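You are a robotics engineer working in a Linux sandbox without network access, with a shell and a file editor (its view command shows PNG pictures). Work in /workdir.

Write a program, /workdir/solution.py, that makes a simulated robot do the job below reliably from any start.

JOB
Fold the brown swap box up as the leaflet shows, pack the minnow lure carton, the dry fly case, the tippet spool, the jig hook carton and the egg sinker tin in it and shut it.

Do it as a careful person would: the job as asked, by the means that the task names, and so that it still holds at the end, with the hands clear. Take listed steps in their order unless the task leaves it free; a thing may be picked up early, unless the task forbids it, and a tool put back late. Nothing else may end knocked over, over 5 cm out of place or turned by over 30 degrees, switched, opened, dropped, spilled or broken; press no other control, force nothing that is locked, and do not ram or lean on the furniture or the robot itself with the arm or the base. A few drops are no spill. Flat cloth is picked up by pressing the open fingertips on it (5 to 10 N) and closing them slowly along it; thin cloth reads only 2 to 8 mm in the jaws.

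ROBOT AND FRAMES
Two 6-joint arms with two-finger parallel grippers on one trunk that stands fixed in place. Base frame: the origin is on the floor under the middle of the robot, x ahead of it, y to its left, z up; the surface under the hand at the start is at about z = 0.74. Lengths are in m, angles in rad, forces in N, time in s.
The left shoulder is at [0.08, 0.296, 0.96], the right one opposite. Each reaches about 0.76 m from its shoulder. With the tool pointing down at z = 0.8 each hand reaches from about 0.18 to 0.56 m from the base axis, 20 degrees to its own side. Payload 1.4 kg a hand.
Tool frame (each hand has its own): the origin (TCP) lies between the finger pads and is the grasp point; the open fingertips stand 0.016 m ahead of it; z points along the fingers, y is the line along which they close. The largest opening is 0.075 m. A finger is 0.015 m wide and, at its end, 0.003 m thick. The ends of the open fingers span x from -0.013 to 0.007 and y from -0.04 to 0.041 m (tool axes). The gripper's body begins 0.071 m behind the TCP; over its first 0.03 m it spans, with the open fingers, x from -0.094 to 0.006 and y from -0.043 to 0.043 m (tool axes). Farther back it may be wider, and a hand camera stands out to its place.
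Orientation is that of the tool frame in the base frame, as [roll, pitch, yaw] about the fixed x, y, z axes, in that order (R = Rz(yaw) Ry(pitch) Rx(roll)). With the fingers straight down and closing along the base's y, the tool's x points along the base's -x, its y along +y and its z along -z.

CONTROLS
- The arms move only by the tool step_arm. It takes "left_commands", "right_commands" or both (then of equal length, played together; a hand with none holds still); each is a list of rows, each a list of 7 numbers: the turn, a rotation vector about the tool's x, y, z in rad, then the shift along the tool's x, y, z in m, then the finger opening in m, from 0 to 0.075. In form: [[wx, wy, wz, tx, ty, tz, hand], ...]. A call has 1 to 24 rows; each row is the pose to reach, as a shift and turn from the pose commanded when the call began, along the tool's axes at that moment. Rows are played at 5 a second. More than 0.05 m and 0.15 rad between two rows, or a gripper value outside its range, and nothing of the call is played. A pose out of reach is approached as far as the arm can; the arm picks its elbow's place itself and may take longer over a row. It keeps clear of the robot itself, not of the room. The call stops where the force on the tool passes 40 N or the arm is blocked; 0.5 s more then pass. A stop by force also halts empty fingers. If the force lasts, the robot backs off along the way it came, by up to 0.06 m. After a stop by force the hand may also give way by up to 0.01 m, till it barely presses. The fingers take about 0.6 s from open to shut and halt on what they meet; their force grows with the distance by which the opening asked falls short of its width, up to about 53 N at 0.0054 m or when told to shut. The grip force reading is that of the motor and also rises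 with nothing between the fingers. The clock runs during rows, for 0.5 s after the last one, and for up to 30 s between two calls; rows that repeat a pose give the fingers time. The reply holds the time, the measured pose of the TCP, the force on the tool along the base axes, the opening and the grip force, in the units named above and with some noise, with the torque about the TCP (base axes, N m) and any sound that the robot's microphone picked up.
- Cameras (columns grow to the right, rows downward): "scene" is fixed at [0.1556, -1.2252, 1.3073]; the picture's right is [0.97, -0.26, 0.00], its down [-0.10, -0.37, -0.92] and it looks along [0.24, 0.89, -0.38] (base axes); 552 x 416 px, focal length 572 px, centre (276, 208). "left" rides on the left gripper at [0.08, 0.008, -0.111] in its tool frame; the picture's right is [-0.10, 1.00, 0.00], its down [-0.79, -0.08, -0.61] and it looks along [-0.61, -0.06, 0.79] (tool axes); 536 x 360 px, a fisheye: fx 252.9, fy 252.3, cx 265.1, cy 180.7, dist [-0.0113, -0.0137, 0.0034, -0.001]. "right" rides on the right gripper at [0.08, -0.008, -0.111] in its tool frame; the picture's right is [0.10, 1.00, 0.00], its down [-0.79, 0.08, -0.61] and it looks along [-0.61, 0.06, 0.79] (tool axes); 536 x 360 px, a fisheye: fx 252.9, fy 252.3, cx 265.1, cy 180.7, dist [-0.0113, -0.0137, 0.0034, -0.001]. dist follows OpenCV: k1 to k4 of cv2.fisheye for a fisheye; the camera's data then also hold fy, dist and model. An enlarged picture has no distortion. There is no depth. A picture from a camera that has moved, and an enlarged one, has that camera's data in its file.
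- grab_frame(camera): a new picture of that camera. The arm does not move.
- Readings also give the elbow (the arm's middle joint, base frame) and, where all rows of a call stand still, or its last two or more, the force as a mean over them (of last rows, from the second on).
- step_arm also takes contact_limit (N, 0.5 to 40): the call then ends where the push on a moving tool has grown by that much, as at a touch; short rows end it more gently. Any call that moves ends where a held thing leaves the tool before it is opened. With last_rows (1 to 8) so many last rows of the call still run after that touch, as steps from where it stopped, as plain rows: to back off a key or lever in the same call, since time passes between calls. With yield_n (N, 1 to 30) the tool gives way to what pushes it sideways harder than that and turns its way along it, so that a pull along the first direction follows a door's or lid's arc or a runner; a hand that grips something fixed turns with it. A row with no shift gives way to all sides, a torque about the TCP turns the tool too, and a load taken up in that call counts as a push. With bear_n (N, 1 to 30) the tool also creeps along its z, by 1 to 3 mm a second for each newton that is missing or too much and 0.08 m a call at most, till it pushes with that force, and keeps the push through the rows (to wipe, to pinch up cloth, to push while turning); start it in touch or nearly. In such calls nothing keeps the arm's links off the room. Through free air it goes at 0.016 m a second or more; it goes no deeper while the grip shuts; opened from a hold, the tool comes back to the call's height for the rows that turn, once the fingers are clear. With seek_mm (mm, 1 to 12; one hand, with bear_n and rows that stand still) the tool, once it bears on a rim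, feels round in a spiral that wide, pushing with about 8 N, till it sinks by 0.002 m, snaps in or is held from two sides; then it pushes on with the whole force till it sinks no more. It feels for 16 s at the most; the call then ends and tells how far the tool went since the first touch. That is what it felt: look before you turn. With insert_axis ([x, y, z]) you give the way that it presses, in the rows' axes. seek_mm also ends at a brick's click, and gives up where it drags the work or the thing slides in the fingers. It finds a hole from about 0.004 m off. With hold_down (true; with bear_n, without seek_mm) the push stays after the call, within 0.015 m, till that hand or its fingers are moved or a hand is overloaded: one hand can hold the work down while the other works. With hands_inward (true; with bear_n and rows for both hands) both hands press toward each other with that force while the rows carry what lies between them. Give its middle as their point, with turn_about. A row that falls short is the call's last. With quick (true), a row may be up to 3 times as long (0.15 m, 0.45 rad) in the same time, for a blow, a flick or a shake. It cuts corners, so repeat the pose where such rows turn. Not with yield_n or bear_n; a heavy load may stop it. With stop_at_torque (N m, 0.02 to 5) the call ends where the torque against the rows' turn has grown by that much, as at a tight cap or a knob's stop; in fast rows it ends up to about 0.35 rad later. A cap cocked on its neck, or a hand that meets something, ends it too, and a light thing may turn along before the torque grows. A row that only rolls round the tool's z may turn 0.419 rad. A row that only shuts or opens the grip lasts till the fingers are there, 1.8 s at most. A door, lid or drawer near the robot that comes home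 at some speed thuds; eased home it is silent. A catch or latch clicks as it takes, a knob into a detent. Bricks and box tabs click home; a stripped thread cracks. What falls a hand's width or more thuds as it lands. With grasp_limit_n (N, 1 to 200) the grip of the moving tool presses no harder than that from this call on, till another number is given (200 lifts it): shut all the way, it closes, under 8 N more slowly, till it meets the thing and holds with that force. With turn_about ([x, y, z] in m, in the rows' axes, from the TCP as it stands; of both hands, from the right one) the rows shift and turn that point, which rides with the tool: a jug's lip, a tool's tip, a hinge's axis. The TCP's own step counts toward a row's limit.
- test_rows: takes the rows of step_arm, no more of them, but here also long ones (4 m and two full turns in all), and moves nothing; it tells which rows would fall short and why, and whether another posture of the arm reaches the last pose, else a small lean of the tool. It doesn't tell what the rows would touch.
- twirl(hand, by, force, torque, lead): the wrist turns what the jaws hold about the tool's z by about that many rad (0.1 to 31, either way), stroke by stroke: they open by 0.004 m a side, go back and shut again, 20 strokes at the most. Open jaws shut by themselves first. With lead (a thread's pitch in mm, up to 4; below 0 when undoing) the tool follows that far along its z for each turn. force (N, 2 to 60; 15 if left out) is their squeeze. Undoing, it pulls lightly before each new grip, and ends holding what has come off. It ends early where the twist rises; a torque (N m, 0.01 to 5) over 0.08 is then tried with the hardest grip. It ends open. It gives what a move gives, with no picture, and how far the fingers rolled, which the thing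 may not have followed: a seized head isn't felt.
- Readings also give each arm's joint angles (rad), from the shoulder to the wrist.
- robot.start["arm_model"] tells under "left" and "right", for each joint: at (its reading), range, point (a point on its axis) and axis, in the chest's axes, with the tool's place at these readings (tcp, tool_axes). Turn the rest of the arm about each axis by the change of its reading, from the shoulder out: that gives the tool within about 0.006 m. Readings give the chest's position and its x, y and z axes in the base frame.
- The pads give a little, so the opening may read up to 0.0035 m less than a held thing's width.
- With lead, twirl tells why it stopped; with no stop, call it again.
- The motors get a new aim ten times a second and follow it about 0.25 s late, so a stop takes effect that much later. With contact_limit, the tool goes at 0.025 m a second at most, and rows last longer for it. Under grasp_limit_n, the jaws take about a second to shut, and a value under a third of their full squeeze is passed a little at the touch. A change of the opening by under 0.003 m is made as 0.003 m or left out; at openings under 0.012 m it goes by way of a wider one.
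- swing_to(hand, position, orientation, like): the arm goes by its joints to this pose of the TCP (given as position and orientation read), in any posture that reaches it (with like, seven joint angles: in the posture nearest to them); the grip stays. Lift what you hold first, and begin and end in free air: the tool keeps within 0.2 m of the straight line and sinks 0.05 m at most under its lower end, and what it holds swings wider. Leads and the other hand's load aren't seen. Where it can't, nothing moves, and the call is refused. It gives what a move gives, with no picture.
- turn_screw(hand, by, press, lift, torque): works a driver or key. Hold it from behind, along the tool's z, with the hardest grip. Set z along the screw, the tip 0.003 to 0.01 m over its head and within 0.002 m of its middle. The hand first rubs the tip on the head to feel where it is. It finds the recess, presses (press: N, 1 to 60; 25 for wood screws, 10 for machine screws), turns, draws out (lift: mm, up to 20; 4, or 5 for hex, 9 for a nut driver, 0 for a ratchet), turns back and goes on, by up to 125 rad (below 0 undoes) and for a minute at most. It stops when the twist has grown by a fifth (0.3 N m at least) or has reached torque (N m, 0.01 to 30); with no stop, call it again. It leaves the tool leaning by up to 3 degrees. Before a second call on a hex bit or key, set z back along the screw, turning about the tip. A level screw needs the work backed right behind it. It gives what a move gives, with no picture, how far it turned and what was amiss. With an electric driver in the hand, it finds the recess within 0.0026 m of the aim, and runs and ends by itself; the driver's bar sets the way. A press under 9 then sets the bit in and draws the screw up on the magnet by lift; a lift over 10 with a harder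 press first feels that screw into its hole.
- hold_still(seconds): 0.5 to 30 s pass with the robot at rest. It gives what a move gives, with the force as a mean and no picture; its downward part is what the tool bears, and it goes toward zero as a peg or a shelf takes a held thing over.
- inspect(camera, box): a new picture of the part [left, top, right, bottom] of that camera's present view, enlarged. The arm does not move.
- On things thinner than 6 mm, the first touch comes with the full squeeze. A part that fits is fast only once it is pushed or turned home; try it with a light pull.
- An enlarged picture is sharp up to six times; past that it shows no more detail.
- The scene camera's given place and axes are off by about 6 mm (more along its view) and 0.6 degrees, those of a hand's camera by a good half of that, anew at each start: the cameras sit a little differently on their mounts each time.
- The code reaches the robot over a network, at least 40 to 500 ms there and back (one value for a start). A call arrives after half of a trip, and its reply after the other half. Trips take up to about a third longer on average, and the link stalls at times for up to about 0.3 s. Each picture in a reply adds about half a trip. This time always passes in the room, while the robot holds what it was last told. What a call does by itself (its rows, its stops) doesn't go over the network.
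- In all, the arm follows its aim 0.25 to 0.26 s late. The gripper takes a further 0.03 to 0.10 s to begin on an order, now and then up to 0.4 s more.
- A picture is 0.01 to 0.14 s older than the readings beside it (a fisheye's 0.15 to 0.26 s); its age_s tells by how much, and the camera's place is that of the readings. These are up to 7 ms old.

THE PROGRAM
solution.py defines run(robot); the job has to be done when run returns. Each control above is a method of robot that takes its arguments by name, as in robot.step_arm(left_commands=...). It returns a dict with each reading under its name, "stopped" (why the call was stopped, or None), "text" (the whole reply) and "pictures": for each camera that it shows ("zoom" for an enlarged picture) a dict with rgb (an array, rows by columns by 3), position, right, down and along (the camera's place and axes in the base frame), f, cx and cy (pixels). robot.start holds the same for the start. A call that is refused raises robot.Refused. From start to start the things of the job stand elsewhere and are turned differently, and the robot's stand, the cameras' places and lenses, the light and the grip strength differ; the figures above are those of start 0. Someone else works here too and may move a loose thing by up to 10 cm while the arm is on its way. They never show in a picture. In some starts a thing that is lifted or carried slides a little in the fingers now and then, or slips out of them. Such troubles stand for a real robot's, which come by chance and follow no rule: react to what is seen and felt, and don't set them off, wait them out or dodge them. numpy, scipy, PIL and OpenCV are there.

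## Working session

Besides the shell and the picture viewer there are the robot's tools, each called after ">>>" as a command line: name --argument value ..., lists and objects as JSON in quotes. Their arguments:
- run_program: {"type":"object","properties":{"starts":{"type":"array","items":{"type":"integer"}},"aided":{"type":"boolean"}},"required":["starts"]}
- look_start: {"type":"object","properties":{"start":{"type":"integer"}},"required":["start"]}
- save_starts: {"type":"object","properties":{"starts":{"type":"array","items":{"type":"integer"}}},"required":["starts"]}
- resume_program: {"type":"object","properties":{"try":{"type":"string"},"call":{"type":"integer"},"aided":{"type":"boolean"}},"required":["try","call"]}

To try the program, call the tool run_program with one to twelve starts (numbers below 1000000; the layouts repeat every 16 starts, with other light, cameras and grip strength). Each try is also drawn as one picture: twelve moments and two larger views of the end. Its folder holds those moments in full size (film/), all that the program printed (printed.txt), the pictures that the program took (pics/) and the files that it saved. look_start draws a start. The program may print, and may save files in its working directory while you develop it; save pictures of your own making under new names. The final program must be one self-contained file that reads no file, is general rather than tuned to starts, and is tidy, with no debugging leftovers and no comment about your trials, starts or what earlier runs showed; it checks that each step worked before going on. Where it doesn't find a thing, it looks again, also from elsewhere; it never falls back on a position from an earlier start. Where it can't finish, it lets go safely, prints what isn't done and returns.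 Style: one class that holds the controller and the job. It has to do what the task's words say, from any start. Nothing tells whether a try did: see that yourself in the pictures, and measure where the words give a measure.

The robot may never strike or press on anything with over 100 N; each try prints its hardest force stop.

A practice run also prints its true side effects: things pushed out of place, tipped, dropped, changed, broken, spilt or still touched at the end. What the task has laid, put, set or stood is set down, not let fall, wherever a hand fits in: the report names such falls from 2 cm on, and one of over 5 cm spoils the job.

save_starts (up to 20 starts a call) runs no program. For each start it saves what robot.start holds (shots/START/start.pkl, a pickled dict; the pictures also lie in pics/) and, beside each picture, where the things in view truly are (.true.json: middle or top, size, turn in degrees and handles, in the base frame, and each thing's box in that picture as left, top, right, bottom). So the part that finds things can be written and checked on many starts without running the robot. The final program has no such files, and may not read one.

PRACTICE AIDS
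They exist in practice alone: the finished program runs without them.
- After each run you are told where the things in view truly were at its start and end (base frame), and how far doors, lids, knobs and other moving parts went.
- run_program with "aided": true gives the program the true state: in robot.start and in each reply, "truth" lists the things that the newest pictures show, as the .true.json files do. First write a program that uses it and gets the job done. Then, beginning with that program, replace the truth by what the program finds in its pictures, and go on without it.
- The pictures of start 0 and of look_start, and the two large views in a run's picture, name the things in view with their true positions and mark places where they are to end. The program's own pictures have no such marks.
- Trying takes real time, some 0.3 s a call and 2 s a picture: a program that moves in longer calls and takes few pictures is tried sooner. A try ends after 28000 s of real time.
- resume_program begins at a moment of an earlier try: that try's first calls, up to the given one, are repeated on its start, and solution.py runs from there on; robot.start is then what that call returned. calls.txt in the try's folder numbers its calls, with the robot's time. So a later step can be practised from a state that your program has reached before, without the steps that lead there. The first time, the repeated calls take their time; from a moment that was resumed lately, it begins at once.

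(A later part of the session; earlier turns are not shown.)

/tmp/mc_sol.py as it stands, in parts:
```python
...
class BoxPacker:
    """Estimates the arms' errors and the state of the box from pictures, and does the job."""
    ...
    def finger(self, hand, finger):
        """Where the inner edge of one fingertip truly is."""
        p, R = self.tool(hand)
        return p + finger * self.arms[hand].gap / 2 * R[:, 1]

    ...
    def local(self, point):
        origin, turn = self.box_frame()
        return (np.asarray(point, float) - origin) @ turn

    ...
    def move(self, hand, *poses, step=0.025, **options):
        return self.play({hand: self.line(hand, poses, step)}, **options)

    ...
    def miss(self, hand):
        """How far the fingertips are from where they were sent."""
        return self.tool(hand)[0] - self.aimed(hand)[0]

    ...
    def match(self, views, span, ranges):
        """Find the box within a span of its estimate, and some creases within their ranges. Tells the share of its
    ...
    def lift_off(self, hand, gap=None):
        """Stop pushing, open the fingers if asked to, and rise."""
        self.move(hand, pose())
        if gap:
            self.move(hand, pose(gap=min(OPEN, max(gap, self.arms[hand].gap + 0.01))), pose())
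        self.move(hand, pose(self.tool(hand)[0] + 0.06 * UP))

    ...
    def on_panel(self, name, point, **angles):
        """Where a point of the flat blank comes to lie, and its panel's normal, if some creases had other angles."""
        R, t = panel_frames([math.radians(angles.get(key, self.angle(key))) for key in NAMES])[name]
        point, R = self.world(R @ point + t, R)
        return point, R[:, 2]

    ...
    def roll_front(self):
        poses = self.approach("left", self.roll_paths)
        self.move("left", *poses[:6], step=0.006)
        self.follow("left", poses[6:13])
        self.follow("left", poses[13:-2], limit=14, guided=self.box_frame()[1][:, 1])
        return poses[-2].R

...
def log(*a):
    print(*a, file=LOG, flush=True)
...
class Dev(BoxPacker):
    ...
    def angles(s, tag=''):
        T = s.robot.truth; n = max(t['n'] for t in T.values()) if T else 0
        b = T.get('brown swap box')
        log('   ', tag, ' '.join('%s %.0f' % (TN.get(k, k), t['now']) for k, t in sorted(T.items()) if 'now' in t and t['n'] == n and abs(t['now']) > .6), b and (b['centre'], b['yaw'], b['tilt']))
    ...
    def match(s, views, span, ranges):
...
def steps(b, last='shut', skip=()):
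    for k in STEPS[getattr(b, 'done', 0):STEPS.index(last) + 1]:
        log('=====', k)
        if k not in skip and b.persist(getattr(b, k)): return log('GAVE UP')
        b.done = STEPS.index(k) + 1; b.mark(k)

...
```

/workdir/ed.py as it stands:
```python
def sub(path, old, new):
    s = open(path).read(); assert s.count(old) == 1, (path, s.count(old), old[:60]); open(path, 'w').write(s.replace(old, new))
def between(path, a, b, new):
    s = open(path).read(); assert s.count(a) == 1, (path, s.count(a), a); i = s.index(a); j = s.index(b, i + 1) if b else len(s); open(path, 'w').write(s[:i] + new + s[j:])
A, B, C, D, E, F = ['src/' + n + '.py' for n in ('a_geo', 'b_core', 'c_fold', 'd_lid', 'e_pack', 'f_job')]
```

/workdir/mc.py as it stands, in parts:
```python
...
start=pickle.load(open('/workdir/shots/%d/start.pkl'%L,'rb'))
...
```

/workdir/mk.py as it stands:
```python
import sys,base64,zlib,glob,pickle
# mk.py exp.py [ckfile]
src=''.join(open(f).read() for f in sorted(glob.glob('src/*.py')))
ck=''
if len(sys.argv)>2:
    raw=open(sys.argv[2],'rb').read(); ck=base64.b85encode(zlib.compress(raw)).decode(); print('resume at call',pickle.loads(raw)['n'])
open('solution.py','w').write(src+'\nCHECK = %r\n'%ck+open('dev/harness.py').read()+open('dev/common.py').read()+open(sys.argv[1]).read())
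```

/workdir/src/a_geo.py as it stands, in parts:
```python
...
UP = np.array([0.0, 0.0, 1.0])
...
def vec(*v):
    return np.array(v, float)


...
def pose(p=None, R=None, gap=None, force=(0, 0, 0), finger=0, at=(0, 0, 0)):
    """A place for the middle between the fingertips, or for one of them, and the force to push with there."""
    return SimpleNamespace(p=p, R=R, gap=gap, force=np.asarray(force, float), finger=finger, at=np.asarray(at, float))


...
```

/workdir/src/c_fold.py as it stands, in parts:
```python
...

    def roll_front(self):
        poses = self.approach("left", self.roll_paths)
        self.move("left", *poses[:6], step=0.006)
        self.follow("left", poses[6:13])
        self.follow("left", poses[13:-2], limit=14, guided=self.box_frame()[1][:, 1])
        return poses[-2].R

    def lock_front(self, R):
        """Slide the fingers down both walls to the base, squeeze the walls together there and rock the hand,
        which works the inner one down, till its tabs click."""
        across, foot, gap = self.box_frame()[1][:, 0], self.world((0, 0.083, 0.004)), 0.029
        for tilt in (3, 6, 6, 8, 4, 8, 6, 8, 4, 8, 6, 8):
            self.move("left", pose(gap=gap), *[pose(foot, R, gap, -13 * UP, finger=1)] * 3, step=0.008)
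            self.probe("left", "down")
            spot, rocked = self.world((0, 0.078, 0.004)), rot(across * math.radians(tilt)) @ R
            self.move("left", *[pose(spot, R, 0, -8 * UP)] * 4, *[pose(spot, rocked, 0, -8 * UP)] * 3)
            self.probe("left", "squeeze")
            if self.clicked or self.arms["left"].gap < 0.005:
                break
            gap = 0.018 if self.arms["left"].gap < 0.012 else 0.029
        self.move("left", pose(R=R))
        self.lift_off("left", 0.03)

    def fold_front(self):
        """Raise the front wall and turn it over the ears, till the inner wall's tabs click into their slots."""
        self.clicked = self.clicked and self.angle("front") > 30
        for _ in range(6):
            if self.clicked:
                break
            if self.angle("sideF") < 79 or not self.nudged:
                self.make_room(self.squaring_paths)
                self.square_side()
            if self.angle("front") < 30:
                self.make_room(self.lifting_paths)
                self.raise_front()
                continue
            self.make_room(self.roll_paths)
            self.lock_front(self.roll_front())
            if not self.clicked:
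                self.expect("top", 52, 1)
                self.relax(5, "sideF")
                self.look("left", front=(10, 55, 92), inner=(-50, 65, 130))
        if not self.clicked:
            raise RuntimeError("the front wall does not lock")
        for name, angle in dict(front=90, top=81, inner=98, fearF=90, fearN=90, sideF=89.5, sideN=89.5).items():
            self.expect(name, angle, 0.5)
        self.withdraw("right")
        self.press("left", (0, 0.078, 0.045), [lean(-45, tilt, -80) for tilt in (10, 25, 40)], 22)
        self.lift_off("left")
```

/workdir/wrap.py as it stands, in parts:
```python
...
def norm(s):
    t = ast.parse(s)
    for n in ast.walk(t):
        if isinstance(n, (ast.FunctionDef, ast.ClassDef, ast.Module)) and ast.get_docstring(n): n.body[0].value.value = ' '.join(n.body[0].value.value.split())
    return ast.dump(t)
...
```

```bash
cd /workdir && cat > /tmp/e.py <<'EOF'
from ed import *
sub(C, '''    def roll_front(self):
        poses =''', '''    def roll_front(self):
        """Turn the front wall's upper part over the ears and lock it, unless the hand is left resting on its edge."""
        poses =''')
sub(C, '''        return poses[-2].R

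    def lock_front''', '''        if self.local(self.finger("left", -1))[2] < 0.045:
            self.lock_front(poses[-2].R)
        self.lift_off("left", 0.03)

    def lock_front''')
sub(C, '''-13 * UP, finger=1)] * 3, step=0.008)''', '''-13 * UP, finger=1)] * 3, step=0.003)''')
sub(C, '''        self.move("left", pose(R=R))
        self.lift_off("left", 0.03)
''', '''        self.move("left", pose(R=R))
''')
sub(C, "self.lock_front(self.roll_front())", "self.roll_front()")
EOF
PYTHONPATH=. python3 /tmp/e.py && diff -r bak/src_074 src; grep -n "def trace" -A8 dev/harness.py dev/common.py; grep -n "def steps" -A22 dev/common.py dev/harness.py; grep -n "def on_panel" -A6 src/*.py; grep -n "^class\|^def run" dev/*.py; cat mcall.sh
```

```text
diff -r bak/src_074/c_fold.py src/c_fold.py
447a448
>         """Turn the front wall's upper part over the ears and lock it, unless the hand is left resting on its edge."""
452c453,455
<         return poses[-2].R
---
>         if self.local(self.finger("left", -1))[2] < 0.045:
>             self.lock_front(poses[-2].R)
>         self.lift_off("left", 0.03)
459c462
<             self.move("left", pose(gap=gap), *[pose(foot, R, gap, -13 * UP, finger=1)] * 3, step=0.008)
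---
>             self.move("left", pose(gap=gap), *[pose(foot, R, gap, -13 * UP, finger=1)] * 3, step=0.003)
468d470
<         self.lift_off("left", 0.03)
484c486
<             self.lock_front(self.roll_front())
---
>             self.roll_front()
dev/common.py:15:def steps(b, last='shut', skip=()):
dev/common.py-16-    for k in STEPS[getattr(b, 'done', 0):STEPS.index(last) + 1]:
dev/common.py-17-        log('=====', k)
dev/common.py-18-        if k not in skip and b.persist(getattr(b, k)): return log('GAVE UP')
dev/common.py-19-        b.done = STEPS.index(k) + 1; b.mark(k)
dev/common.py-20-
dev/common.py-21-LASTV = [None]
dev/common.py-22-def _shoot(s, hand):
dev/common.py-23-    LASTV[0] = BoxPacker.shoot(s, hand); return LASTV[0]
dev/common.py-24-Dev.shoot = _shoot
dev/common.py-25-def _spotted(s, view, name, score, place, thing):
dev/common.py-26-    view = view or LASTV[0]
dev/common.py-27-    if not hasattr(view, 'saved'):
dev/common.py-28-        view.saved = True
dev/common.py-29-        pickle.dump(dict(views=[{k: v for k, v in view.__dict__.items() if k not in ('rgb', 'edges')}], x=s.x, P=s.P, truth=s.robot.truth, n=s.robot.n, arms=s.arms, home=s.home), open('g_%04d.pkl' % s.robot.n, 'wb'))
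dev/common.py-30-    t = s.robot.truth.get(name)
dev/common.py-31-    err = '' if place is None or not t else '%s %.0f' % (((place[:2] - t['centre'][:2]) * 1e3).round(), 0 if GOODS[name].round else (place[2] - t['yaw']) % 180 - 90)
dev/common.py-32-    log('  spot', s.robot.n, view.camera[0], name[:6] + ('' if thing.labelled else ' UPSET %.3f' % thing.height), '%.2f' % score, err, '' if place is None or not s.calibrated else (s.local(vec(*place[:2], 0))[:2] * 1e3).round())
dev/common.py-33-Dev.spotted = _spotted
src/c_fold.py:354:    def on_panel(self, name, point, **angles):
src/c_fold.py-355-        """Where a point of the flat blank comes to lie, and its panel's normal, if some creases had other angles."""
src/c_fold.py-356-        R, t = panel_frames([math.radians(angles.get(key, self.angle(key))) for key in NAMES])[name]
src/c_fold.py-357-        point, R = self.world(R @ point + t, R)
src/c_fold.py-358-        return point, R[:, 2]
src/c_fold.py-359-
src/c_fold.py-360-    def side_grips(self, tilts=(36, 30, 20, 10)):
dev/harness.py:9:class Counter:
dev/harness.py:29:class Dev(BoxPacker):
dev/harness.py:89:def run(robot):
#!/bin/sh
# mcall.sh "layouts" "seeds"
cp solution.py /tmp/mc_sol.py
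for s in $2; do for i in $1; do echo $i $s; done; done | SOL=/tmp/mc_sol.py OMP_NUM_THREADS=1 OPENBLAS_NUM_THREADS=1 xargs -P2 -L1 sh -c 'python3 /workdir/mc.py $0 $1 2>&1 | tail -1'
```

```bash
cd /workdir && python3 - <<'EOF'
import glob,re
import numpy as np
out=[]
for f in sorted(glob.glob('runs/0[4-7]*/log.txt')):
    L=open(f,errors='ignore').read().splitlines()
    seq=[]
    for i,l in enumerate(L):
        m=re.match(r'\s+> (\d+) \[(.*?)\] miss \[(.*?)\] ff \[(.*?)\] gap (\S+) (\S+)',l)
        if m: seq.append(np.r_[np.array(m.group(2).split(),float),np.array(m.group(3).split(),float),np.array(m.group(4).split(),float)])
        elif ' down left' in l and seq:
            s=np.array(seq)
            if len(s)==15: out.append((round(np.linalg.norm(s[7:,3:6],axis=1).max(),1),s[-1,2],s[0,2],f.split('/')[1]))
            seq=[]
        elif 'look' in l or 'MARK' in l: seq=[]
out.sort(); print(len(out))
for r in out[-12:]: print(*r)
print('sprung'); 
for r in out:
    if r[2]<60: print(*r)
EOF
```

```text
Traceback (most recent call last):
  File "<stdin>", line 9, in <module>
ValueError: could not convert string to float: '-10.]'
```

```bash
cd /workdir && python3 - <<'EOF'
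import glob,re
import numpy as np
out=[]
for f in sorted(glob.glob('runs/0[5-7]*/log.txt')):
    L=open(f,errors='ignore').read().splitlines()
    seq=[]
    for i,l in enumerate(L):
        m=re.match(r'\s+> (\d+) \[([^\]]*)\] miss \[([^\]]*)\] ff \[([^\]]*)\] gap (\S+) (\S+)',l)
        if m: seq.append(np.r_[np.array(m.group(2).split(),float),np.array(m.group(3).split(),float),np.array(m.group(4).split(),float)])
        elif ' down left' in l and seq:
            s=np.array(seq)
            if len(s)==15: out.append((round(np.linalg.norm(s[7:,3:6],axis=1).max(),1),s[-1,2],s[-1,5],s[0,2],f.split('/')[1]))
            seq=[]
        elif 'look' in l or 'MARK' in l: seq=[]
out.sort(); print(len(out))
for r in out[-12:]: print(*r)
print('sprung'); 
for r in out:
    if r[3]<60: print(*r)
EOF
```

```text
114
11.2 32.0 -0.0 66.0 072_start160046
11.4 30.0 0.0 71.0 064_start73
11.4 33.0 10.0 72.0 063_start54
11.4 33.0 11.0 69.0 071_start731211
11.4 33.0 11.0 73.0 072_start160004
11.7 34.0 11.0 68.0 057_start17
12.2 34.0 12.0 68.0 062_start49
12.3 26.0 0.0 65.0 058_start44
12.4 34.0 12.0 67.0 057_start24
24.0 38.0 16.0 16.0 062_start62
24.1 38.0 15.0 16.0 057_start30
28.2 50.0 28.0 67.0 068_start145
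sprung
24.0 38.0 16.0 16.0 062_start62
24.1 38.0 15.0 16.0 057_start30
```

```bash
cd /workdir && cat > /tmp/e.py <<'EOF'
from ed import *
sub(C, '''if self.local(self.finger("left", -1))[2] < 0.045:''', '''if self.miss("left")[2] < 0.021:''')
EOF
PYTHONPATH=. python3 /tmp/e.py && cat > exp/f4.py <<'EOF'
SNAPS = ()
HIGH = [False, False]
def _on_panel(s, name, point, **angles):
    if HIGH[1] and name == "inner" and angles.get("top", 0) + angles.get("inner", 0) < 75:
        point = point + vec(0, 0.009, 0)
    return BoxPacker.on_panel(s, name, point, **angles)
def _roll_front(s):
    HIGH[1], HIGH[0] = HIGH[0], False
    if HIGH[1]: log('TROUBLE forced high roll')
    try: BoxPacker.roll_front(s)
    finally: HIGH[1] = False
Dev.on_panel, Dev.roll_front = _on_panel, _roll_front
def main(b):
    HIGH[0] = int(round(abs(b.robot.start["left_position"][0]) * 1e4)) % 2 == 0
    steps(b, 'fold_front')
EOF
python3 mk.py exp/f4.py && grep -n "^STEPS" dev/*.py && timeout 500 sh mcall.sh "5 2" "1"
```

```text
dev/common.py:14:STEPS = ['find', 'fold_sides', 'fold_ears', 'fold_front', 'fold_back', 'fold_wings', 'pack', 'shut']
5 1 BAD 233  | 
2 1 BAD 279  | 
```

```bash
cd /workdir && grep -n "BAD" -B12 mc.py | cut -c1-220; SOL=/tmp/mc_sol.py python3 mc.py 5 1 2>&1 | tail -5 | cut -c1-200
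```

```text
66-    fn=[n for n in stack()[1:] if n not in ('first_fit','approach','<lambda>','press','grip')]
67-    if a[0]=='fit':
68-        k=a[1][0]+':'+fn[0]; tight[k]=min(tight.get(k,1),a[2])
69-    if a[0]=='TROUBLE':
70-        tb=[t.name for t in traceback.extract_tb(sys.exc_info()[2])][1:]
71-        out.append('%s@%s %s'%(a[1][13:60],'>'.join(tb),np.r_[b.x[:2]*1e3,np.degrees(b.x[5])].round()))
72-    log(' remark',fn[0],*a,b.x[[0,1,5]].round(3))
73-b.remark=remark
74-f.swing_to=lambda **k:f.reply()
75-if len(sys.argv)>3: exec(open(sys.argv[3]).read())
76-try: M['main'](b)
77-except Exception as e: out.append('CRASH '+repr(e)+str([(t.name,t.lineno) for t in traceback.extract_tb(e.__traceback__)][2:]))
78:print(L,SEED,'OK ' if getattr(b,'done',0)==8 else 'BAD',b.robot.n,' '.join('%s=%d'%(k,v*1e3) for k,v in tight.items() if v<-.004),'|',' || '.join(out))
5 1 BAD 233  | 
```

>>> run_program --starts '[320005,145,160027,160014,160002,147,149,153,94,190,160004,160030]'

```text
start 320005: the program ran to its end; ended at 800 s after 469 calls; force stops 0; side effects: none; picture: runs/077_start320005/film.png
truly, at the start (base frame, m): brown swap box middle [0.5, -0.14, 0.741], turned -180.0 degrees; minnow lure carton middle [0.618, 0.172, 0.76], turned -89.0 degrees; brown swap box inside top [0.5, -0.142, 0.743], turned -180.0 degrees; dry fly case middle [0.532, 0.21, 0.757], turned -89.0 degrees; tippet spool middle [0.403, 0.249, 0.757], turned -157.0 degrees; jig hook carton middle [0.534, 0.118, 0.757], turned -89.0 degrees; egg sinker tin middle [0.433, 0.094, 0.758], turned 47.0 degrees; brown swap box right side middle [0.377, -0.14, 0.741], turned to 0.0 degrees (shut 90.0, open 0.0); brown swap box right front ear middle [0.377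, -0.035, 0.741], turned to -0.0 degrees (shut 90.0, open 0.0); brown swap box right back ear middle [0.377, -0.243, 0.741], turned to 0.0 degrees (shut 90.0, open 0.0); brown swap box front wall middle [0.5, -0.037, 0.741], turned to -0.0 degrees (shut 90.0, open 0.0); brown swap box back wall middle [0.5, -0.244, 0.741], turned to -0.0 degrees (shut 90.0, open 0.0); brown swap box right lid wing middle [0.387, -0.344, 0.741], turned to 0.0 degrees (shut 90.0, open 0.0); brown swap box wall top middle [0.5, -0.012, 0.741], turned to -0.0 degrees (shut 90.0, open 0.0); brown swap box inner wall middle [0.5, 0.012, 0.741], turned to 0.0 degrees (shut 90.0, open 0.0); brown swap box lid middle [0.5, -0.342, 0.741], turned to 0.0 degrees (shut 90.0, open 0.0)
truly, at the end (base frame, m): brown swap box middle [0.414, -0.138, 0.742], turned 178.0 degrees; minnow lure carton middle [0.618, 0.172, 0.76], turned -89.0 degrees; brown swap box inside top [0.414, -0.14, 0.743], turned 178.0 degrees; dry fly case middle [0.532, 0.21, 0.757], turned -89.0 degrees; tippet spool middle [0.403, 0.249, 0.757], turned -157.0 degrees; jig hook carton middle [0.534, 0.118, 0.757], turned -89.0 degrees; egg sinker tin middle [0.433, 0.094, 0.758], turned 47.0 degrees; brown swap box wall top middle [0.417, -0.06, 0.785], turned to 82.2 degrees (shut 90.0, open 0.0); brown swap box inner wall middle [0.417, -0.064, 0.764], turned to 96.8 degrees (shut 90.0, open 0.0); brown swap box front wall middle [0.417, -0.056, 0.763], turned to 89.4 degrees (shut 90.0, open 0.0); brown swap box right front ear middle [0.343, -0.057, 0.763], turned to 89.6 degrees (shut 90.0, open 0.0); brown swap box left front ear middle [0.492, -0.062, 0.764], turned to 89.5 degrees (shut 90.0, open 0.0); brown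 swap box right side middle [0.313, -0.135, 0.763], turned to 90.2 degrees (shut 90.0, open 0.0); brown swap box left side middle [0.516, -0.142, 0.763], turned to 88.8 degrees (shut 90.0, open 0.0); brown swap box right back ear middle [0.335, -0.213, 0.763], turned to 91.0 degrees (shut 90.0, open 0.0); brown swap box left back ear middle [0.489, -0.218, 0.763], turned to 92.7 degrees (shut 90.0, open 0.0)
truly, parts that move: brown swap box right side turns from 90 (shut) to 0 (open) degrees: 0 at the start, 0 to 140.6 on the way, 90.2 at the end; brown swap box right front ear turns from 90 (shut) to 0 (open) degrees: -0 at the start, -13.1 to 156.9 on the way, 89.6 at the end; brown swap box right back ear turns from 90 (shut) to 0 (open) degrees: 0 at the start, -13.1 to 152.4 on the way, 91 at the end; brown swap box front wall turns from 90 (shut) to 0 (open) degrees: -0 at the start, -0.7 to 91.3 on the way, 89.4 at the end; brown swap box back wall turns from 90 (shut) to 0 (open) degrees: -0 at the start, -0 to 1.4 on the way, 0 at the end; brown swap box right lid wing turns from 90 (shut) to 0 (open) degrees: 0 at the start, 0 to 0 on the way, 0 at the end; brown swap box wall top turns from 90 (shut) to 0 (open) degrees: -0 at the start, -1.8 to 97.5 on the way, 82.2 at the end; brown swap box inner wall turns from 90 (shut) to 0 (open) degrees: 0 at the start, -1.3 to 107.3 on the way, 96.8 at the end

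start 145: the program ran to its end; ended at 804 s after 420 calls; force stops 0; side effects: none; picture: runs/077_start145/film.png
truly, at the start (base frame, m): brown swap box middle [0.5, -0.24, 0.741], turned -180.0 degrees; minnow lure carton middle [0.605, 0.08, 0.76], turned -90.0 degrees; brown swap box inside top [0.5, -0.242, 0.743], turned -180.0 degrees; dry fly case middle [0.52, 0.12, 0.757], turned -90.0 degrees; tippet spool middle [0.373, 0.18, 0.756], turned 121.0 degrees; jig hook carton middle [0.52, 0.028, 0.757], turned -90.0 degrees; egg sinker tin middle [0.409, 0.077, 0.758], turned -174.0 degrees; brown swap box right front ear middle [0.377, -0.135, 0.741], turned to -0.0 degrees (shut 90.0, open 0.0); brown swap box right side middle [0.377, -0.24, 0.741], turned to 0.0 degrees (shut 90.0, open 0.0); brown swap box wall top middle [0.5, -0.112, 0.741], turned to -0.0 degrees (shut 90.0, open 0.0); brown swap box inner wall middle [0.5, -0.088, 0.741], turned to 0.0 degrees (shut 90.0, open 0.0); brown swap box front wall middle [0.5, -0.137, 0.741], turned to -0.0 degrees (shut 90.0, open 0.0); brown swap box right back ear middle [0.377, -0.343, 0.741], turned to 0.0 degrees (shut 90.0, open 0.0); swap goods board middle [0.5, 0.08, 0.744], turned -90.0 degrees; brown swap box back wall middle [0.5, -0.344, 0.741], turned to -0.0 degrees (shut 90.0, open 0.0)
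truly, at the end (base frame, m): brown swap box middle [0.412, -0.192, 0.742], turned -179.0 degrees; minnow lure carton middle [0.605, 0.08, 0.76], turned -90.0 degrees; brown swap box inside top [0.412, -0.194, 0.743], turned -179.0 degrees; dry fly case middle [0.52, 0.12, 0.757], turned -90.0 degrees; tippet spool middle [0.373, 0.18, 0.756], turned 121.0 degrees; jig hook carton middle [0.52, 0.028, 0.757], turned -90.0 degrees; egg sinker tin middle [0.409, 0.077, 0.758], turned -174.0 degrees; brown swap box wall top middle [0.411, -0.114, 0.785], turned to 79.8 degrees (shut 90.0, open 0.0); brown swap box inner wall middle [0.411, -0.118, 0.765], turned to 99.1 degrees (shut 90.0, open 0.0); brown swap box front wall middle [0.411, -0.111, 0.763], turned to 89.4 degrees (shut 90.0, open 0.0); brown swap box left front ear middle [0.486, -0.113, 0.764], turned to 89.5 degrees (shut 90.0, open 0.0); brown swap box right side middle [0.311, -0.194, 0.763], turned to 90.1 degrees (shut 90.0, open 0.0); brown swap box left side middle [0.514, -0.191, 0.763], turned to 88.7 degrees (shut 90.0, open 0.0); brown swap box right back ear middle [0.336, -0.271, 0.763], turned to 90.8 degrees (shut 90.0, open 0.0); brown swap box left back ear middle [0.491, -0.271, 0.763], turned to 86.3 degrees (shut 90.0, open 0.0); brown swap box back wall middle [0.413, -0.296, 0.742], turned to -0.1 degrees (shut 90.0, open 0.0)
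truly, parts that move: brown swap box right front ear turns from 90 (shut) to 0 (open) degrees: -0 at the start, -13.6 to 152.3 on the way, 89.6 at the end; brown swap box right side turns from 90 (shut) to 0 (open) degrees: 0 at the start, 0 to 140.8 on the way, 90.1 at the end; brown swap box wall top turns from 90 (shut) to 0 (open) degrees: -0 at the start, -0.2 to 98.2 on the way, 79.8 at the end; brown swap box inner wall turns from 90 (shut) to 0 (open) degrees: 0 at the start, 0 to 107.9 on the way, 99.1 at the end; brown swap box front wall turns from 90 (shut) to 0 (open) degrees: -0 at the start, -1.5 to 90.8 on the way, 89.4 at the end; brown swap box right back ear turns from 90 (shut) to 0 (open) degrees: 0 at the start, -13.6 to 152.1 on the way, 90.8 at the end; brown swap box back wall turns from 90 (shut) to 0 (open) degrees: -0 at the start, -0.1 to 1.7 on the way, -0.1 at the end; brown swap box left side turns from 90 (shut) to 0 (open) degrees: 0 at the start, 0 to 146.2 on the way, 88.7 at the end

start 160027: the program ran to its end; ended at 749 s after 372 calls; force stops 0; side effects: none; picture: runs/077_start160027/film.png
truly, at the start (base frame, m): brown swap box middle [0.4, -0.19, 0.741], turned -180.0 degrees; minnow lure carton middle [0.505, 0.13, 0.76], turned -90.0 degrees; brown swap box inside top [0.4, -0.192, 0.743], turned -180.0 degrees; dry fly case middle [0.42, 0.17, 0.757], turned -90.0 degrees; tippet spool middle [0.506, 0.03, 0.756], turned -71.0 degrees; jig hook carton middle [0.42, 0.078, 0.757], turned -90.0 degrees; egg sinker tin middle [0.351, 0.072, 0.758], turned -84.0 degrees; brown swap box right front ear middle [0.277, -0.085, 0.741], turned to -0.0 degrees (shut 90.0, open 0.0); brown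 swap box right side middle [0.277, -0.19, 0.741], turned to 0.0 degrees (shut 90.0, open 0.0); swap goods board middle [0.4, 0.13, 0.744], turned -90.0 degrees; brown swap box front wall middle [0.4, -0.087, 0.741], turned to -0.0 degrees (shut 90.0, open 0.0); brown swap box wall top middle [0.4, -0.062, 0.741], turned to -0.0 degrees (shut 90.0, open 0.0); brown swap box inner wall middle [0.4, -0.038, 0.741], turned to 0.0 degrees (shut 90.0, open 0.0); brown swap box right back ear middle [0.277, -0.293, 0.741], turned to 0.0 degrees (shut 90.0, open 0.0); brown swap box back wall middle [0.4, -0.294, 0.741], turned to -0.0 degrees (shut 90.0, open 0.0); brown swap box left front ear middle [0.523, -0.085, 0.741], turned to -0.0 degrees (shut 90.0, open 0.0)
truly, at the end (base frame, m): brown swap box middle [0.415, -0.191, 0.742], turned 179.0 degrees; minnow lure carton middle [0.505, 0.13, 0.76], turned -90.0 degrees; brown swap box inside top [0.415, -0.193, 0.743], turned 179.0 degrees; dry fly case middle [0.42, 0.17, 0.757], turned -90.0 degrees; tippet spool middle [0.506, 0.03, 0.756], turned -71.0 degrees; jig hook carton middle [0.42, 0.078, 0.757], turned -90.0 degrees; egg sinker tin middle [0.351, 0.072, 0.758], turned -84.0 degrees; brown swap box wall top middle [0.417, -0.112, 0.785], turned to 79.4 degrees (shut 90.0, open 0.0); brown swap box inner wall middle [0.417, -0.116, 0.765], turned to 99.5 degrees (shut 90.0, open 0.0); brown swap box front wall middle [0.417, -0.109, 0.763], turned to 89.4 degrees (shut 90.0, open 0.0); brown swap box left front ear middle [0.491, -0.114, 0.764], turned to 89.5 degrees (shut 90.0, open 0.0); brown swap box right side middle [0.313, -0.189, 0.763], turned to 89.8 degrees (shut 90.0, open 0.0); brown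 swap box left side middle [0.517, -0.193, 0.763], turned to 88.7 degrees (shut 90.0, open 0.0); brown swap box right back ear middle [0.336, -0.267, 0.763], turned to 91.4 degrees (shut 90.0, open 0.0); brown swap box left back ear middle [0.491, -0.272, 0.763], turned to 87.4 degrees (shut 90.0, open 0.0); brown swap box back wall middle [0.413, -0.294, 0.742], turned to -0.0 degrees (shut 90.0, open 0.0)
truly, parts that move: brown swap box right front ear turns from 90 (shut) to 0 (open) degrees: -0 at the start, -9.2 to 154.4 on the way, 89.6 at the end; brown swap box right side turns from 90 (shut) to 0 (open) degrees: 0 at the start, 0 to 138.8 on the way, 89.8 at the end; brown swap box front wall turns from 90 (shut) to 0 (open) degrees: -0 at the start, -0.6 to 91 on the way, 89.4 at the end; brown swap box wall top turns from 90 (shut) to 0 (open) degrees: -0 at the start, -0 to 97 on the way, 79.4 at the end; brown swap box inner wall turns from 90 (shut) to 0 (open) degrees: 0 at the start, 0 to 107 on the way, 99.5 at the end; brown swap box right back ear turns from 90 (shut) to 0 (open) degrees: 0 at the start, -9.2 to 152.9 on the way, 91.4 at the end; brown swap box back wall turns from 90 (shut) to 0 (open) degrees: -0 at the start, -0 to 1.6 on the way, -0 at the end; brown swap box left front ear turns from 90 (shut) to 0 (open) degrees: -0 at the start, -20.8 to 157.7 on the way, 89.5 at the end

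start 160014: the program ran to its end; ended at 920 s after 477 calls; force stops 0; side effects: none; picture: runs/077_start160014/film.png
truly, at the start (base frame, m): brown swap box middle [0.45, -0.29, 0.741], turned -180.0 degrees; minnow lure carton middle [0.566, 0.007, 0.76], turned -100.0 degrees; brown swap box inside top [0.45, -0.292, 0.743], turned -180.0 degrees; dry fly case middle [0.488, 0.06, 0.757], turned -100.0 degrees; tippet spool middle [0.401, -0.023, 0.757], turned 109.0 degrees; jig hook carton middle [0.473, -0.031, 0.757], turned -100.0 degrees; egg sinker tin middle [0.313, 0.052, 0.755], turned 3.0 degrees; brown swap box right front ear middle [0.327, -0.185, 0.741], turned to -0.0 degrees (shut 90.0, open 0.0); brown swap box right side middle [0.327, -0.29, 0.741], turned to 0.0 degrees (shut 90.0, open 0.0); swap goods board middle [0.462, 0.024, 0.744], turned -100.0 degrees; brown swap box front wall middle [0.45, -0.187, 0.741], turned to -0.0 degrees (shut 90.0, open 0.0); brown swap box wall top middle [0.45, -0.162, 0.741], turned to -0.0 degrees (shut 90.0, open 0.0); brown swap box inner wall middle [0.45, -0.138, 0.741], turned to 0.0 degrees (shut 90.0, open 0.0); brown swap box right back ear middle [0.327, -0.393, 0.741], turned to 0.0 degrees (shut 90.0, open 0.0); brown swap box back wall middle [0.45, -0.394, 0.741], turned to -0.0 degrees (shut 90.0, open 0.0); brown swap box left front ear middle [0.573, -0.185, 0.741], turned to -0.0 degrees (shut 90.0, open 0.0)
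truly, at the end (base frame, m): brown swap box middle [0.378, -0.203, 0.742], turned 178.0 degrees; minnow lure carton middle [0.566, 0.007, 0.76], turned -100.0 degrees; brown swap box inside top [0.378, -0.205, 0.743], turned 178.0 degrees; dry fly case middle [0.488, 0.06, 0.757], turned -100.0 degrees; tippet spool middle [0.401, -0.023, 0.757], turned 109.0 degrees; jig hook carton middle [0.473, -0.031, 0.757], turned -100.0 degrees; egg sinker tin middle [0.313, 0.052, 0.755], turned 3.0 degrees; brown swap box wall top middle [0.38, -0.125, 0.785], turned to 79.9 degrees (shut 90.0, open 0.0); brown swap box inner wall middle [0.38, -0.129, 0.765], turned to 99.0 degrees (shut 90.0, open 0.0); brown swap box front wall middle [0.38, -0.121, 0.763], turned to 89.4 degrees (shut 90.0, open 0.0); brown swap box left front ear middle [0.455, -0.127, 0.764], turned to 89.5 degrees (shut 90.0, open 0.0); brown swap box right side middle [0.276, -0.2, 0.763], turned to 89.5 degrees (shut 90.0, open 0.0); brown swap box left side middle [0.48, -0.206, 0.763], turned to 88.8 degrees (shut 90.0, open 0.0); brown swap box right back ear middle [0.298, -0.28, 0.763], turned to 87.6 degrees (shut 90.0, open 0.0); swap goods board middle [0.462, 0.024, 0.744], turned -100.0 degrees; brown swap box left back ear middle [0.453, -0.285, 0.763], turned to 87.8 degrees (shut 90.0, open 0.0)
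truly, parts that move: brown swap box right front ear turns from 90 (shut) to 0 (open) degrees: -0 at the start, -9.1 to 158.5 on the way, 89.5 at the end; brown swap box right side turns from 90 (shut) to 0 (open) degrees: 0 at the start, 0 to 138.7 on the way, 89.5 at the end; brown swap box front wall turns from 90 (shut) to 0 (open) degrees: -0 at the start, -0.9 to 90.9 on the way, 89.4 at the end; brown swap box wall top turns from 90 (shut) to 0 (open) degrees: -0 at the start, -0 to 96.9 on the way, 79.9 at the end; brown swap box inner wall turns from 90 (shut) to 0 (open) degrees: 0 at the start, 0 to 106.7 on the way, 99 at the end; brown swap box right back ear turns from 90 (shut) to 0 (open) degrees: 0 at the start, -9.1 to 146.9 on the way, 87.6 at the end; brown swap box back wall turns from 90 (shut) to 0 (open) degrees: -0 at the start, -0.1 to 1.7 on the way, -0 at the end; brown swap box left front ear turns from 90 (shut) to 0 (open) degrees: -0 at the start, -27.9 to 156.5 on the way, 89.5 at the end

start 160002: the program ran to its end; ended at 837 s after 470 calls; force stops 0; side effects: none; picture: runs/077_start160002/film.png
truly, at the start (base frame, m): brown swap box middle [0.35, -0.09, 0.741], turned -180.0 degrees; minnow lure carton middle [0.469, 0.232, 0.76], turned -86.0 degrees; brown swap box inside top [0.35, -0.092, 0.743], turned -180.0 degrees; dry fly case middle [0.382, 0.267, 0.757], turned -86.0 degrees; tippet spool middle [0.298, 0.292, 0.757], turned 106.0 degrees; jig hook carton middle [0.388, 0.175, 0.757], turned -86.0 degrees; egg sinker tin middle [0.462, 0.125, 0.755], turned -76.0 degrees; swap goods board middle [0.364, 0.225, 0.744], turned -86.0 degrees; brown swap box right front ear middle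 [0.227, 0.015, 0.741], turned to -0.0 degrees (shut 90.0, open 0.0); brown swap box right side middle [0.227, -0.09, 0.741], turned to 0.0 degrees (shut 90.0, open 0.0); brown swap box front wall middle [0.35, 0.013, 0.741], turned to -0.0 degrees (shut 90.0, open 0.0); brown swap box wall top middle [0.35, 0.038, 0.741], turned to -0.0 degrees (shut 90.0, open 0.0); brown swap box inner wall middle [0.35, 0.062, 0.741], turned to 0.0 degrees (shut 90.0, open 0.0); brown swap box right back ear middle [0.227, -0.193, 0.741], turned to 0.0 degrees (shut 90.0, open 0.0); brown swap box back wall middle [0.35, -0.194, 0.741], turned to -0.0 degrees (shut 90.0, open 0.0); brown swap box left front ear middle [0.473, 0.015, 0.741], turned to -0.0 degrees (shut 90.0, open 0.0)
truly, at the end (base frame, m): brown swap box middle [0.401, -0.097, 0.742], turned 177.0 degrees; minnow lure carton middle [0.469, 0.232, 0.76], turned -86.0 degrees; brown swap box inside top [0.4, -0.098, 0.743], turned 177.0 degrees; dry fly case middle [0.382, 0.267, 0.757], turned -86.0 degrees; tippet spool middle [0.298, 0.292, 0.757], turned 106.0 degrees; jig hook carton middle [0.388, 0.175, 0.757], turned -86.0 degrees; egg sinker tin middle [0.462, 0.125, 0.755], turned -76.0 degrees; brown swap box wall top middle [0.404, -0.018, 0.785], turned to 81.6 degrees (shut 90.0, open 0.0); brown swap box inner wall middle [0.404, -0.022, 0.764], turned to 97.3 degrees (shut 90.0, open 0.0); brown swap box front wall middle [0.404, -0.015, 0.763], turned to 89.4 degrees (shut 90.0, open 0.0); brown swap box left front ear middle [0.479, -0.022, 0.764], turned to 89.5 degrees (shut 90.0, open 0.0); brown swap box right side middle [0.299, -0.092, 0.763], turned to 90.6 degrees (shut 90.0, open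 0.0); brown swap box left side middle [0.502, -0.101, 0.763], turned to 88.7 degrees (shut 90.0, open 0.0); brown swap box right back ear middle [0.32, -0.171, 0.763], turned to 90.3 degrees (shut 90.0, open 0.0); brown swap box left back ear middle [0.474, -0.179, 0.763], turned to 89.5 degrees (shut 90.0, open 0.0); brown swap box back wall middle [0.396, -0.2, 0.742], turned to -0.0 degrees (shut 90.0, open 0.0)
truly, parts that move: brown swap box right front ear turns from 90 (shut) to 0 (open) degrees: -0 at the start, -10.9 to 156.8 on the way, 89.6 at the end; brown swap box right side turns from 90 (shut) to 0 (open) degrees: 0 at the start, 0 to 139.6 on the way, 90.6 at the end; brown swap box front wall turns from 90 (shut) to 0 (open) degrees: -0 at the start, -0.6 to 91.6 on the way, 89.4 at the end; brown swap box wall top turns from 90 (shut) to 0 (open) degrees: -0 at the start, -1.1 to 97.6 on the way, 81.6 at the end; brown swap box inner wall turns from 90 (shut) to 0 (open) degrees: 0 at the start, -0.7 to 108.7 on the way, 97.3 at the end; brown swap box right back ear turns from 90 (shut) to 0 (open) degrees: 0 at the start, -10.9 to 151.4 on the way, 90.3 at the end; brown swap box back wall turns from 90 (shut) to 0 (open) degrees: -0 at the start, -0 to 1.5 on the way, -0 at the end; brown swap box left front ear turns from 90 (shut) to 0 (open) degrees: -0 at the start, -21.4 to 151.8 on the way, 89.5 at the end

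start 147: the program ran to its end; ended at 913 s after 481 calls; force stops 0; side effects: none; picture: runs/077_start147/film.png
truly, at the start (base frame, m): brown swap box middle [0.45, -0.19, 0.741], turned -180.0 degrees; minnow lure carton middle [0.561, 0.119, 0.76], turned -93.0 degrees; brown swap box inside top [0.45, -0.192, 0.743], turned -180.0 degrees; dry fly case middle [0.478, 0.162, 0.757], turned -93.0 degrees; tippet spool middle [0.322, 0.183, 0.757], turned 52.0 degrees; jig hook carton middle [0.473, 0.071, 0.757], turned -93.0 degrees; egg sinker tin middle [0.357, 0.037, 0.758], turned 130.0 degrees; brown swap box right side middle [0.327, -0.19, 0.741], turned to 0.0 degrees (shut 90.0, open 0.0); brown swap box right front ear middle [0.327, -0.085, 0.741], turned to -0.0 degrees (shut 90.0, open 0.0); brown swap box right back ear middle [0.327, -0.293, 0.741], turned to 0.0 degrees (shut 90.0, open 0.0); brown swap box front wall middle [0.45, -0.087, 0.741], turned to -0.0 degrees (shut 90.0, open 0.0); brown swap box back wall middle [0.45, -0.294, 0.741], turned to -0.0 degrees (shut 90.0, open 0.0); brown swap box wall top middle [0.45, -0.062, 0.741], turned to -0.0 degrees (shut 90.0, open 0.0); brown swap box inner wall middle [0.45, -0.038, 0.741], turned to 0.0 degrees (shut 90.0, open 0.0); brown swap box right lid wing middle [0.337, -0.394, 0.741], turned to 0.0 degrees (shut 90.0, open 0.0); brown swap box left side middle [0.573, -0.19, 0.741], turned to 0.0 degrees (shut 90.0, open 0.0)
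truly, at the end (base frame, m): brown swap box middle [0.407, -0.194, 0.742], turned 179.0 degrees; minnow lure carton middle [0.561, 0.119, 0.76], turned -93.0 degrees; brown swap box inside top [0.407, -0.195, 0.743], turned 179.0 degrees; dry fly case middle [0.478, 0.162, 0.757], turned -93.0 degrees; tippet spool middle [0.322, 0.183, 0.757], turned 52.0 degrees; jig hook carton middle [0.473, 0.071, 0.757], turned -93.0 degrees; egg sinker tin middle [0.357, 0.037, 0.758], turned 130.0 degrees; brown swap box wall top middle [0.408, -0.115, 0.785], turned to 77.7 degrees (shut 90.0, open 0.0); brown swap box inner wall middle [0.408, -0.119, 0.765], turned to 101.1 degrees (shut 90.0, open 0.0); brown swap box front wall middle [0.408, -0.112, 0.763], turned to 89.5 degrees (shut 90.0, open 0.0); brown swap box left front ear middle [0.483, -0.116, 0.764], turned to 89.5 degrees (shut 90.0, open 0.0); brown swap box right side middle [0.306, -0.193, 0.763], turned to 89.9 degrees (shut 90.0, open 0.0); brown swap box left side middle [0.509, -0.195, 0.763], turned to 88.6 degrees (shut 90.0, open 0.0); brown swap box right back ear middle [0.329, -0.271, 0.763], turned to 90.7 degrees (shut 90.0, open 0.0); brown swap box left back ear middle [0.484, -0.273, 0.763], turned to 89.2 degrees (shut 90.0, open 0.0); brown swap box back wall middle [0.406, -0.297, 0.742], turned to -0.1 degrees (shut 90.0, open 0.0)
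truly, parts that move: brown swap box right side turns from 90 (shut) to 0 (open) degrees: 0 at the start, 0 to 139.7 on the way, 89.9 at the end; brown swap box right front ear turns from 90 (shut) to 0 (open) degrees: -0 at the start, -11.3 to 156.5 on the way, 89.6 at the end; brown swap box right back ear turns from 90 (shut) to 0 (open) degrees: 0 at the start, -11.2 to 151.9 on the way, 90.7 at the end; brown swap box front wall turns from 90 (shut) to 0 (open) degrees: -0 at the start, -0.9 to 91 on the way, 89.5 at the end; brown swap box back wall turns from 90 (shut) to 0 (open) degrees: -0 at the start, -0.1 to 1.4 on the way, -0.1 at the end; brown swap box wall top turns from 90 (shut) to 0 (open) degrees: -0 at the start, -0 to 97.2 on the way, 77.7 at the end; brown swap box inner wall turns from 90 (shut) to 0 (open) degrees: 0 at the start, 0 to 107.5 on the way, 101.1 at the end; brown swap box right lid wing turns from 90 (shut) to 0 (open) degrees: 0 at the start, 0 to 0.5 on the way, 0.5 at the end

start 149: the program ran to its end; ended at 1249 s after 583 calls; force stops 0; side effects: none; picture: runs/077_start149/film.png
truly, at the start (base frame, m): brown swap box middle [0.5, -0.14, 0.741], turned -180.0 degrees; minnow lure carton middle [0.618, 0.172, 0.76], turned -89.0 degrees; brown swap box inside top [0.5, -0.142, 0.743], turned -180.0 degrees; dry fly case middle [0.532, 0.21, 0.757], turned -89.0 degrees; tippet spool middle [0.403, 0.249, 0.757], turned -157.0 degrees; jig hook carton middle [0.534, 0.118, 0.757], turned -89.0 degrees; egg sinker tin middle [0.433, 0.094, 0.758], turned 47.0 degrees; brown swap box right side middle [0.377, -0.14, 0.741], turned to 0.0 degrees (shut 90.0, open 0.0); brown swap box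 right front ear middle [0.377, -0.035, 0.741], turned to -0.0 degrees (shut 90.0, open 0.0); brown swap box right back ear middle [0.377, -0.243, 0.741], turned to 0.0 degrees (shut 90.0, open 0.0); brown swap box front wall middle [0.5, -0.037, 0.741], turned to -0.0 degrees (shut 90.0, open 0.0); brown swap box wall top middle [0.5, -0.012, 0.741], turned to -0.0 degrees (shut 90.0, open 0.0); brown swap box back wall middle [0.5, -0.244, 0.741], turned to -0.0 degrees (shut 90.0, open 0.0); brown swap box inner wall middle [0.5, 0.012, 0.741], turned to 0.0 degrees (shut 90.0, open 0.0); brown swap box right lid wing middle [0.387, -0.344, 0.741], turned to 0.0 degrees (shut 90.0, open 0.0); swap goods board middle [0.513, 0.17, 0.744], turned -89.0 degrees
truly, at the end (base frame, m): brown swap box middle [0.412, -0.139, 0.742], turned -179.0 degrees; minnow lure carton middle [0.618, 0.172, 0.76], turned -89.0 degrees; brown swap box inside top [0.412, -0.14, 0.743], turned -179.0 degrees; dry fly case middle [0.532, 0.21, 0.757], turned -89.0 degrees; tippet spool middle [0.403, 0.249, 0.757], turned -157.0 degrees; jig hook carton middle [0.534, 0.118, 0.757], turned -89.0 degrees; egg sinker tin middle [0.433, 0.094, 0.758], turned 47.0 degrees; brown swap box lid flap middle [0.415, -0.434, 0.741], turned to 0.0 degrees (shut 90.0, open 0.0); brown swap box right lid wing middle [0.3, -0.344, 0.742], turned to 0.0 degrees (shut 90.0, open 0.0); brown swap box lid middle [0.414, -0.34, 0.741], turned to -0.0 degrees (shut 90.0, open 0.0); brown swap box right back ear middle [0.329, -0.216, 0.769], turned to 93.5 degrees (shut 90.0, open 0.0); brown swap box back wall middle [0.413, -0.242, 0.742], turned to -0.0 degrees (shut 90.0, open 0.0); brown swap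 box left lid wing middle [0.527, -0.341, 0.742], turned to 0.0 degrees (shut 90.0, open 0.0); brown swap box right side middle [0.304, -0.14, 0.762], turned to 74.2 degrees (shut 90.0, open 0.0); brown swap box left back ear middle [0.535, -0.24, 0.747], turned to -1.2 degrees (shut 90.0, open 0.0); swap goods board middle [0.513, 0.17, 0.744], turned -89.0 degrees
truly, parts that move: brown swap box right side turns from 90 (shut) to 0 (open) degrees: 0 at the start, 0 to 138.4 on the way, 74.2 at the end; brown swap box right front ear turns from 90 (shut) to 0 (open) degrees: -0 at the start, -8.3 to -0 on the way, -0.9 at the end; brown swap box right back ear turns from 90 (shut) to 0 (open) degrees: 0 at the start, -8.3 to 156.3 on the way, 93.5 at the end; brown swap box front wall turns from 90 (shut) to 0 (open) degrees: -0 at the start, -0 to -0 on the way, 0 at the end; brown swap box wall top turns from 90 (shut) to 0 (open) degrees: -0 at the start, -0 to -0 on the way, -0 at the end; brown swap box back wall turns from 90 (shut) to 0 (open) degrees: -0 at the start, -0 to -0 on the way, -0 at the end; brown swap box inner wall turns from 90 (shut) to 0 (open) degrees: 0 at the start, 0 to 0 on the way, -0 at the end; brown swap box right lid wing turns from 90 (shut) to 0 (open) degrees: 0 at the start, 0 to 0 on the way, 0 at the end

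start 153: the program ran to its end; ended at 1095 s after 500 calls; force stops 0; side effects: none; picture: runs/077_start153/film.png
truly, at the start (base frame, m): brown swap box middle [0.35, -0.24, 0.741], turned -180.0 degrees; minnow lure carton middle [0.462, 0.062, 0.76], turned -98.0 degrees; brown swap box inside top [0.35, -0.242, 0.743], turned -180.0 degrees; dry fly case middle [0.383, 0.114, 0.757], turned -98.0 degrees; tippet spool middle [0.227, 0.169, 0.756], turned 90.0 degrees; jig hook carton middle [0.371, 0.023, 0.757], turned -98.0 degrees; egg sinker tin middle [0.216, 0.003, 0.758], turned 136.0 degrees; swap goods board middle [0.358, 0.077, 0.744], turned -98.0 degrees; brown swap box front wall middle [0.35, -0.137, 0.741], turned to -0.0 degrees (shut 90.0, open 0.0); brown swap box wall top middle [0.35, -0.112, 0.741], turned to -0.0 degrees (shut 90.0, open 0.0); brown swap box inner wall middle [0.35, -0.088, 0.741], turned to 0.0 degrees (shut 90.0, open 0.0); brown swap box left front ear middle [0.473, -0.135, 0.741], turned to -0.0 degrees (shut 90.0, open 0.0); brown swap box right front ear middle [0.227, -0.135, 0.741], turned to -0.0 degrees (shut 90.0, open 0.0); brown swap box left side middle [0.473, -0.24, 0.741], turned to 0.0 degrees (shut 90.0, open 0.0); brown swap box right side middle [0.227, -0.24, 0.741], turned to 0.0 degrees (shut 90.0, open 0.0); brown swap box back wall middle [0.35, -0.344, 0.741], turned to -0.0 degrees (shut 90.0, open 0.0)
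truly, at the end (base frame, m): brown swap box middle [0.389, -0.181, 0.742], turned 180.0 degrees; minnow lure carton middle [0.462, 0.062, 0.76], turned -98.0 degrees; brown swap box inside top [0.389, -0.182, 0.743], turned 180.0 degrees; dry fly case middle [0.383, 0.114, 0.757], turned -98.0 degrees; tippet spool middle [0.227, 0.169, 0.756], turned 90.0 degrees; jig hook carton middle [0.371, 0.023, 0.757], turned -98.0 degrees; egg sinker tin middle [0.216, 0.003, 0.758], turned 136.0 degrees; brown swap box wall top middle [0.389, -0.102, 0.785], turned to 79.9 degrees (shut 90.0, open 0.0); brown swap box inner wall middle [0.389, -0.106, 0.765], turned to 99.0 degrees (shut 90.0, open 0.0); brown swap box front wall middle [0.389, -0.099, 0.763], turned to 89.4 degrees (shut 90.0, open 0.0); brown swap box left front ear middle [0.464, -0.103, 0.764], turned to 89.5 degrees (shut 90.0, open 0.0); brown swap box right side middle [0.287, -0.18, 0.763], turned to 89.3 degrees (shut 90.0, open 0.0); brown swap box left side middle [0.491, -0.181, 0.763], turned to 88.7 degrees (shut 90.0, open 0.0); brown swap box right back ear middle [0.311, -0.258, 0.763], turned to 91.9 degrees (shut 90.0, open 0.0); brown swap box left back ear middle [0.466, -0.26, 0.763], turned to 88.1 degrees (shut 90.0, open 0.0); swap goods board middle [0.358, 0.077, 0.744], turned -98.0 degrees
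truly, parts that move: brown swap box front wall turns from 90 (shut) to 0 (open) degrees: -0 at the start, -0.9 to 91.4 on the way, 89.4 at the end; brown swap box wall top turns from 90 (shut) to 0 (open) degrees: -0 at the start, -0 to 96.9 on the way, 79.9 at the end; brown swap box inner wall turns from 90 (shut) to 0 (open) degrees: 0 at the start, 0 to 106.2 on the way, 99 at the end; brown swap box left front ear turns from 90 (shut) to 0 (open) degrees: -0 at the start, -14.2 to 153 on the way, 89.5 at the end; brown swap box right front ear turns from 90 (shut) to 0 (open) degrees: -0 at the start, -12.8 to 153.6 on the way, 89.5 at the end; brown swap box left side turns from 90 (shut) to 0 (open) degrees: 0 at the start, 0 to 141.2 on the way, 88.7 at the end; brown swap box right side turns from 90 (shut) to 0 (open) degrees: 0 at the start, 0 to 140.5 on the way, 89.3 at the end; brown swap box back wall turns from 90 (shut) to 0 (open) degrees: -0 at the start, -0 to 1.4 on the way, -0 at the end

start 94: the program ran to its end; ended at 887 s after 478 calls; force stops 0; side effects: none; picture: runs/077_start94/film.png
truly, at the start (base frame, m): brown swap box middle [0.45, -0.29, 0.741], turned -180.0 degrees; minnow lure carton middle [0.566, 0.007, 0.76], turned -100.0 degrees; brown swap box inside top [0.45, -0.292, 0.743], turned -180.0 degrees; dry fly case middle [0.488, 0.06, 0.757], turned -100.0 degrees; tippet spool middle [0.401, -0.023, 0.757], turned 109.0 degrees; jig hook carton middle [0.473, -0.031, 0.757], turned -100.0 degrees; egg sinker tin middle [0.313, 0.052, 0.755], turned 3.0 degrees; brown swap box right side middle [0.327, -0.29, 0.741], turned to 0.0 degrees (shut 90.0, open 0.0); brown swap box right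 front ear middle [0.327, -0.185, 0.741], turned to -0.0 degrees (shut 90.0, open 0.0); brown swap box right back ear middle [0.327, -0.393, 0.741], turned to 0.0 degrees (shut 90.0, open 0.0); brown swap box front wall middle [0.45, -0.187, 0.741], turned to -0.0 degrees (shut 90.0, open 0.0); brown swap box wall top middle [0.45, -0.162, 0.741], turned to -0.0 degrees (shut 90.0, open 0.0); brown swap box inner wall middle [0.45, -0.138, 0.741], turned to 0.0 degrees (shut 90.0, open 0.0); brown swap box back wall middle [0.45, -0.394, 0.741], turned to -0.0 degrees (shut 90.0, open 0.0); brown swap box right lid wing middle [0.337, -0.494, 0.741], turned to 0.0 degrees (shut 90.0, open 0.0); brown swap box left side middle [0.573, -0.29, 0.741], turned to 0.0 degrees (shut 90.0, open 0.0)
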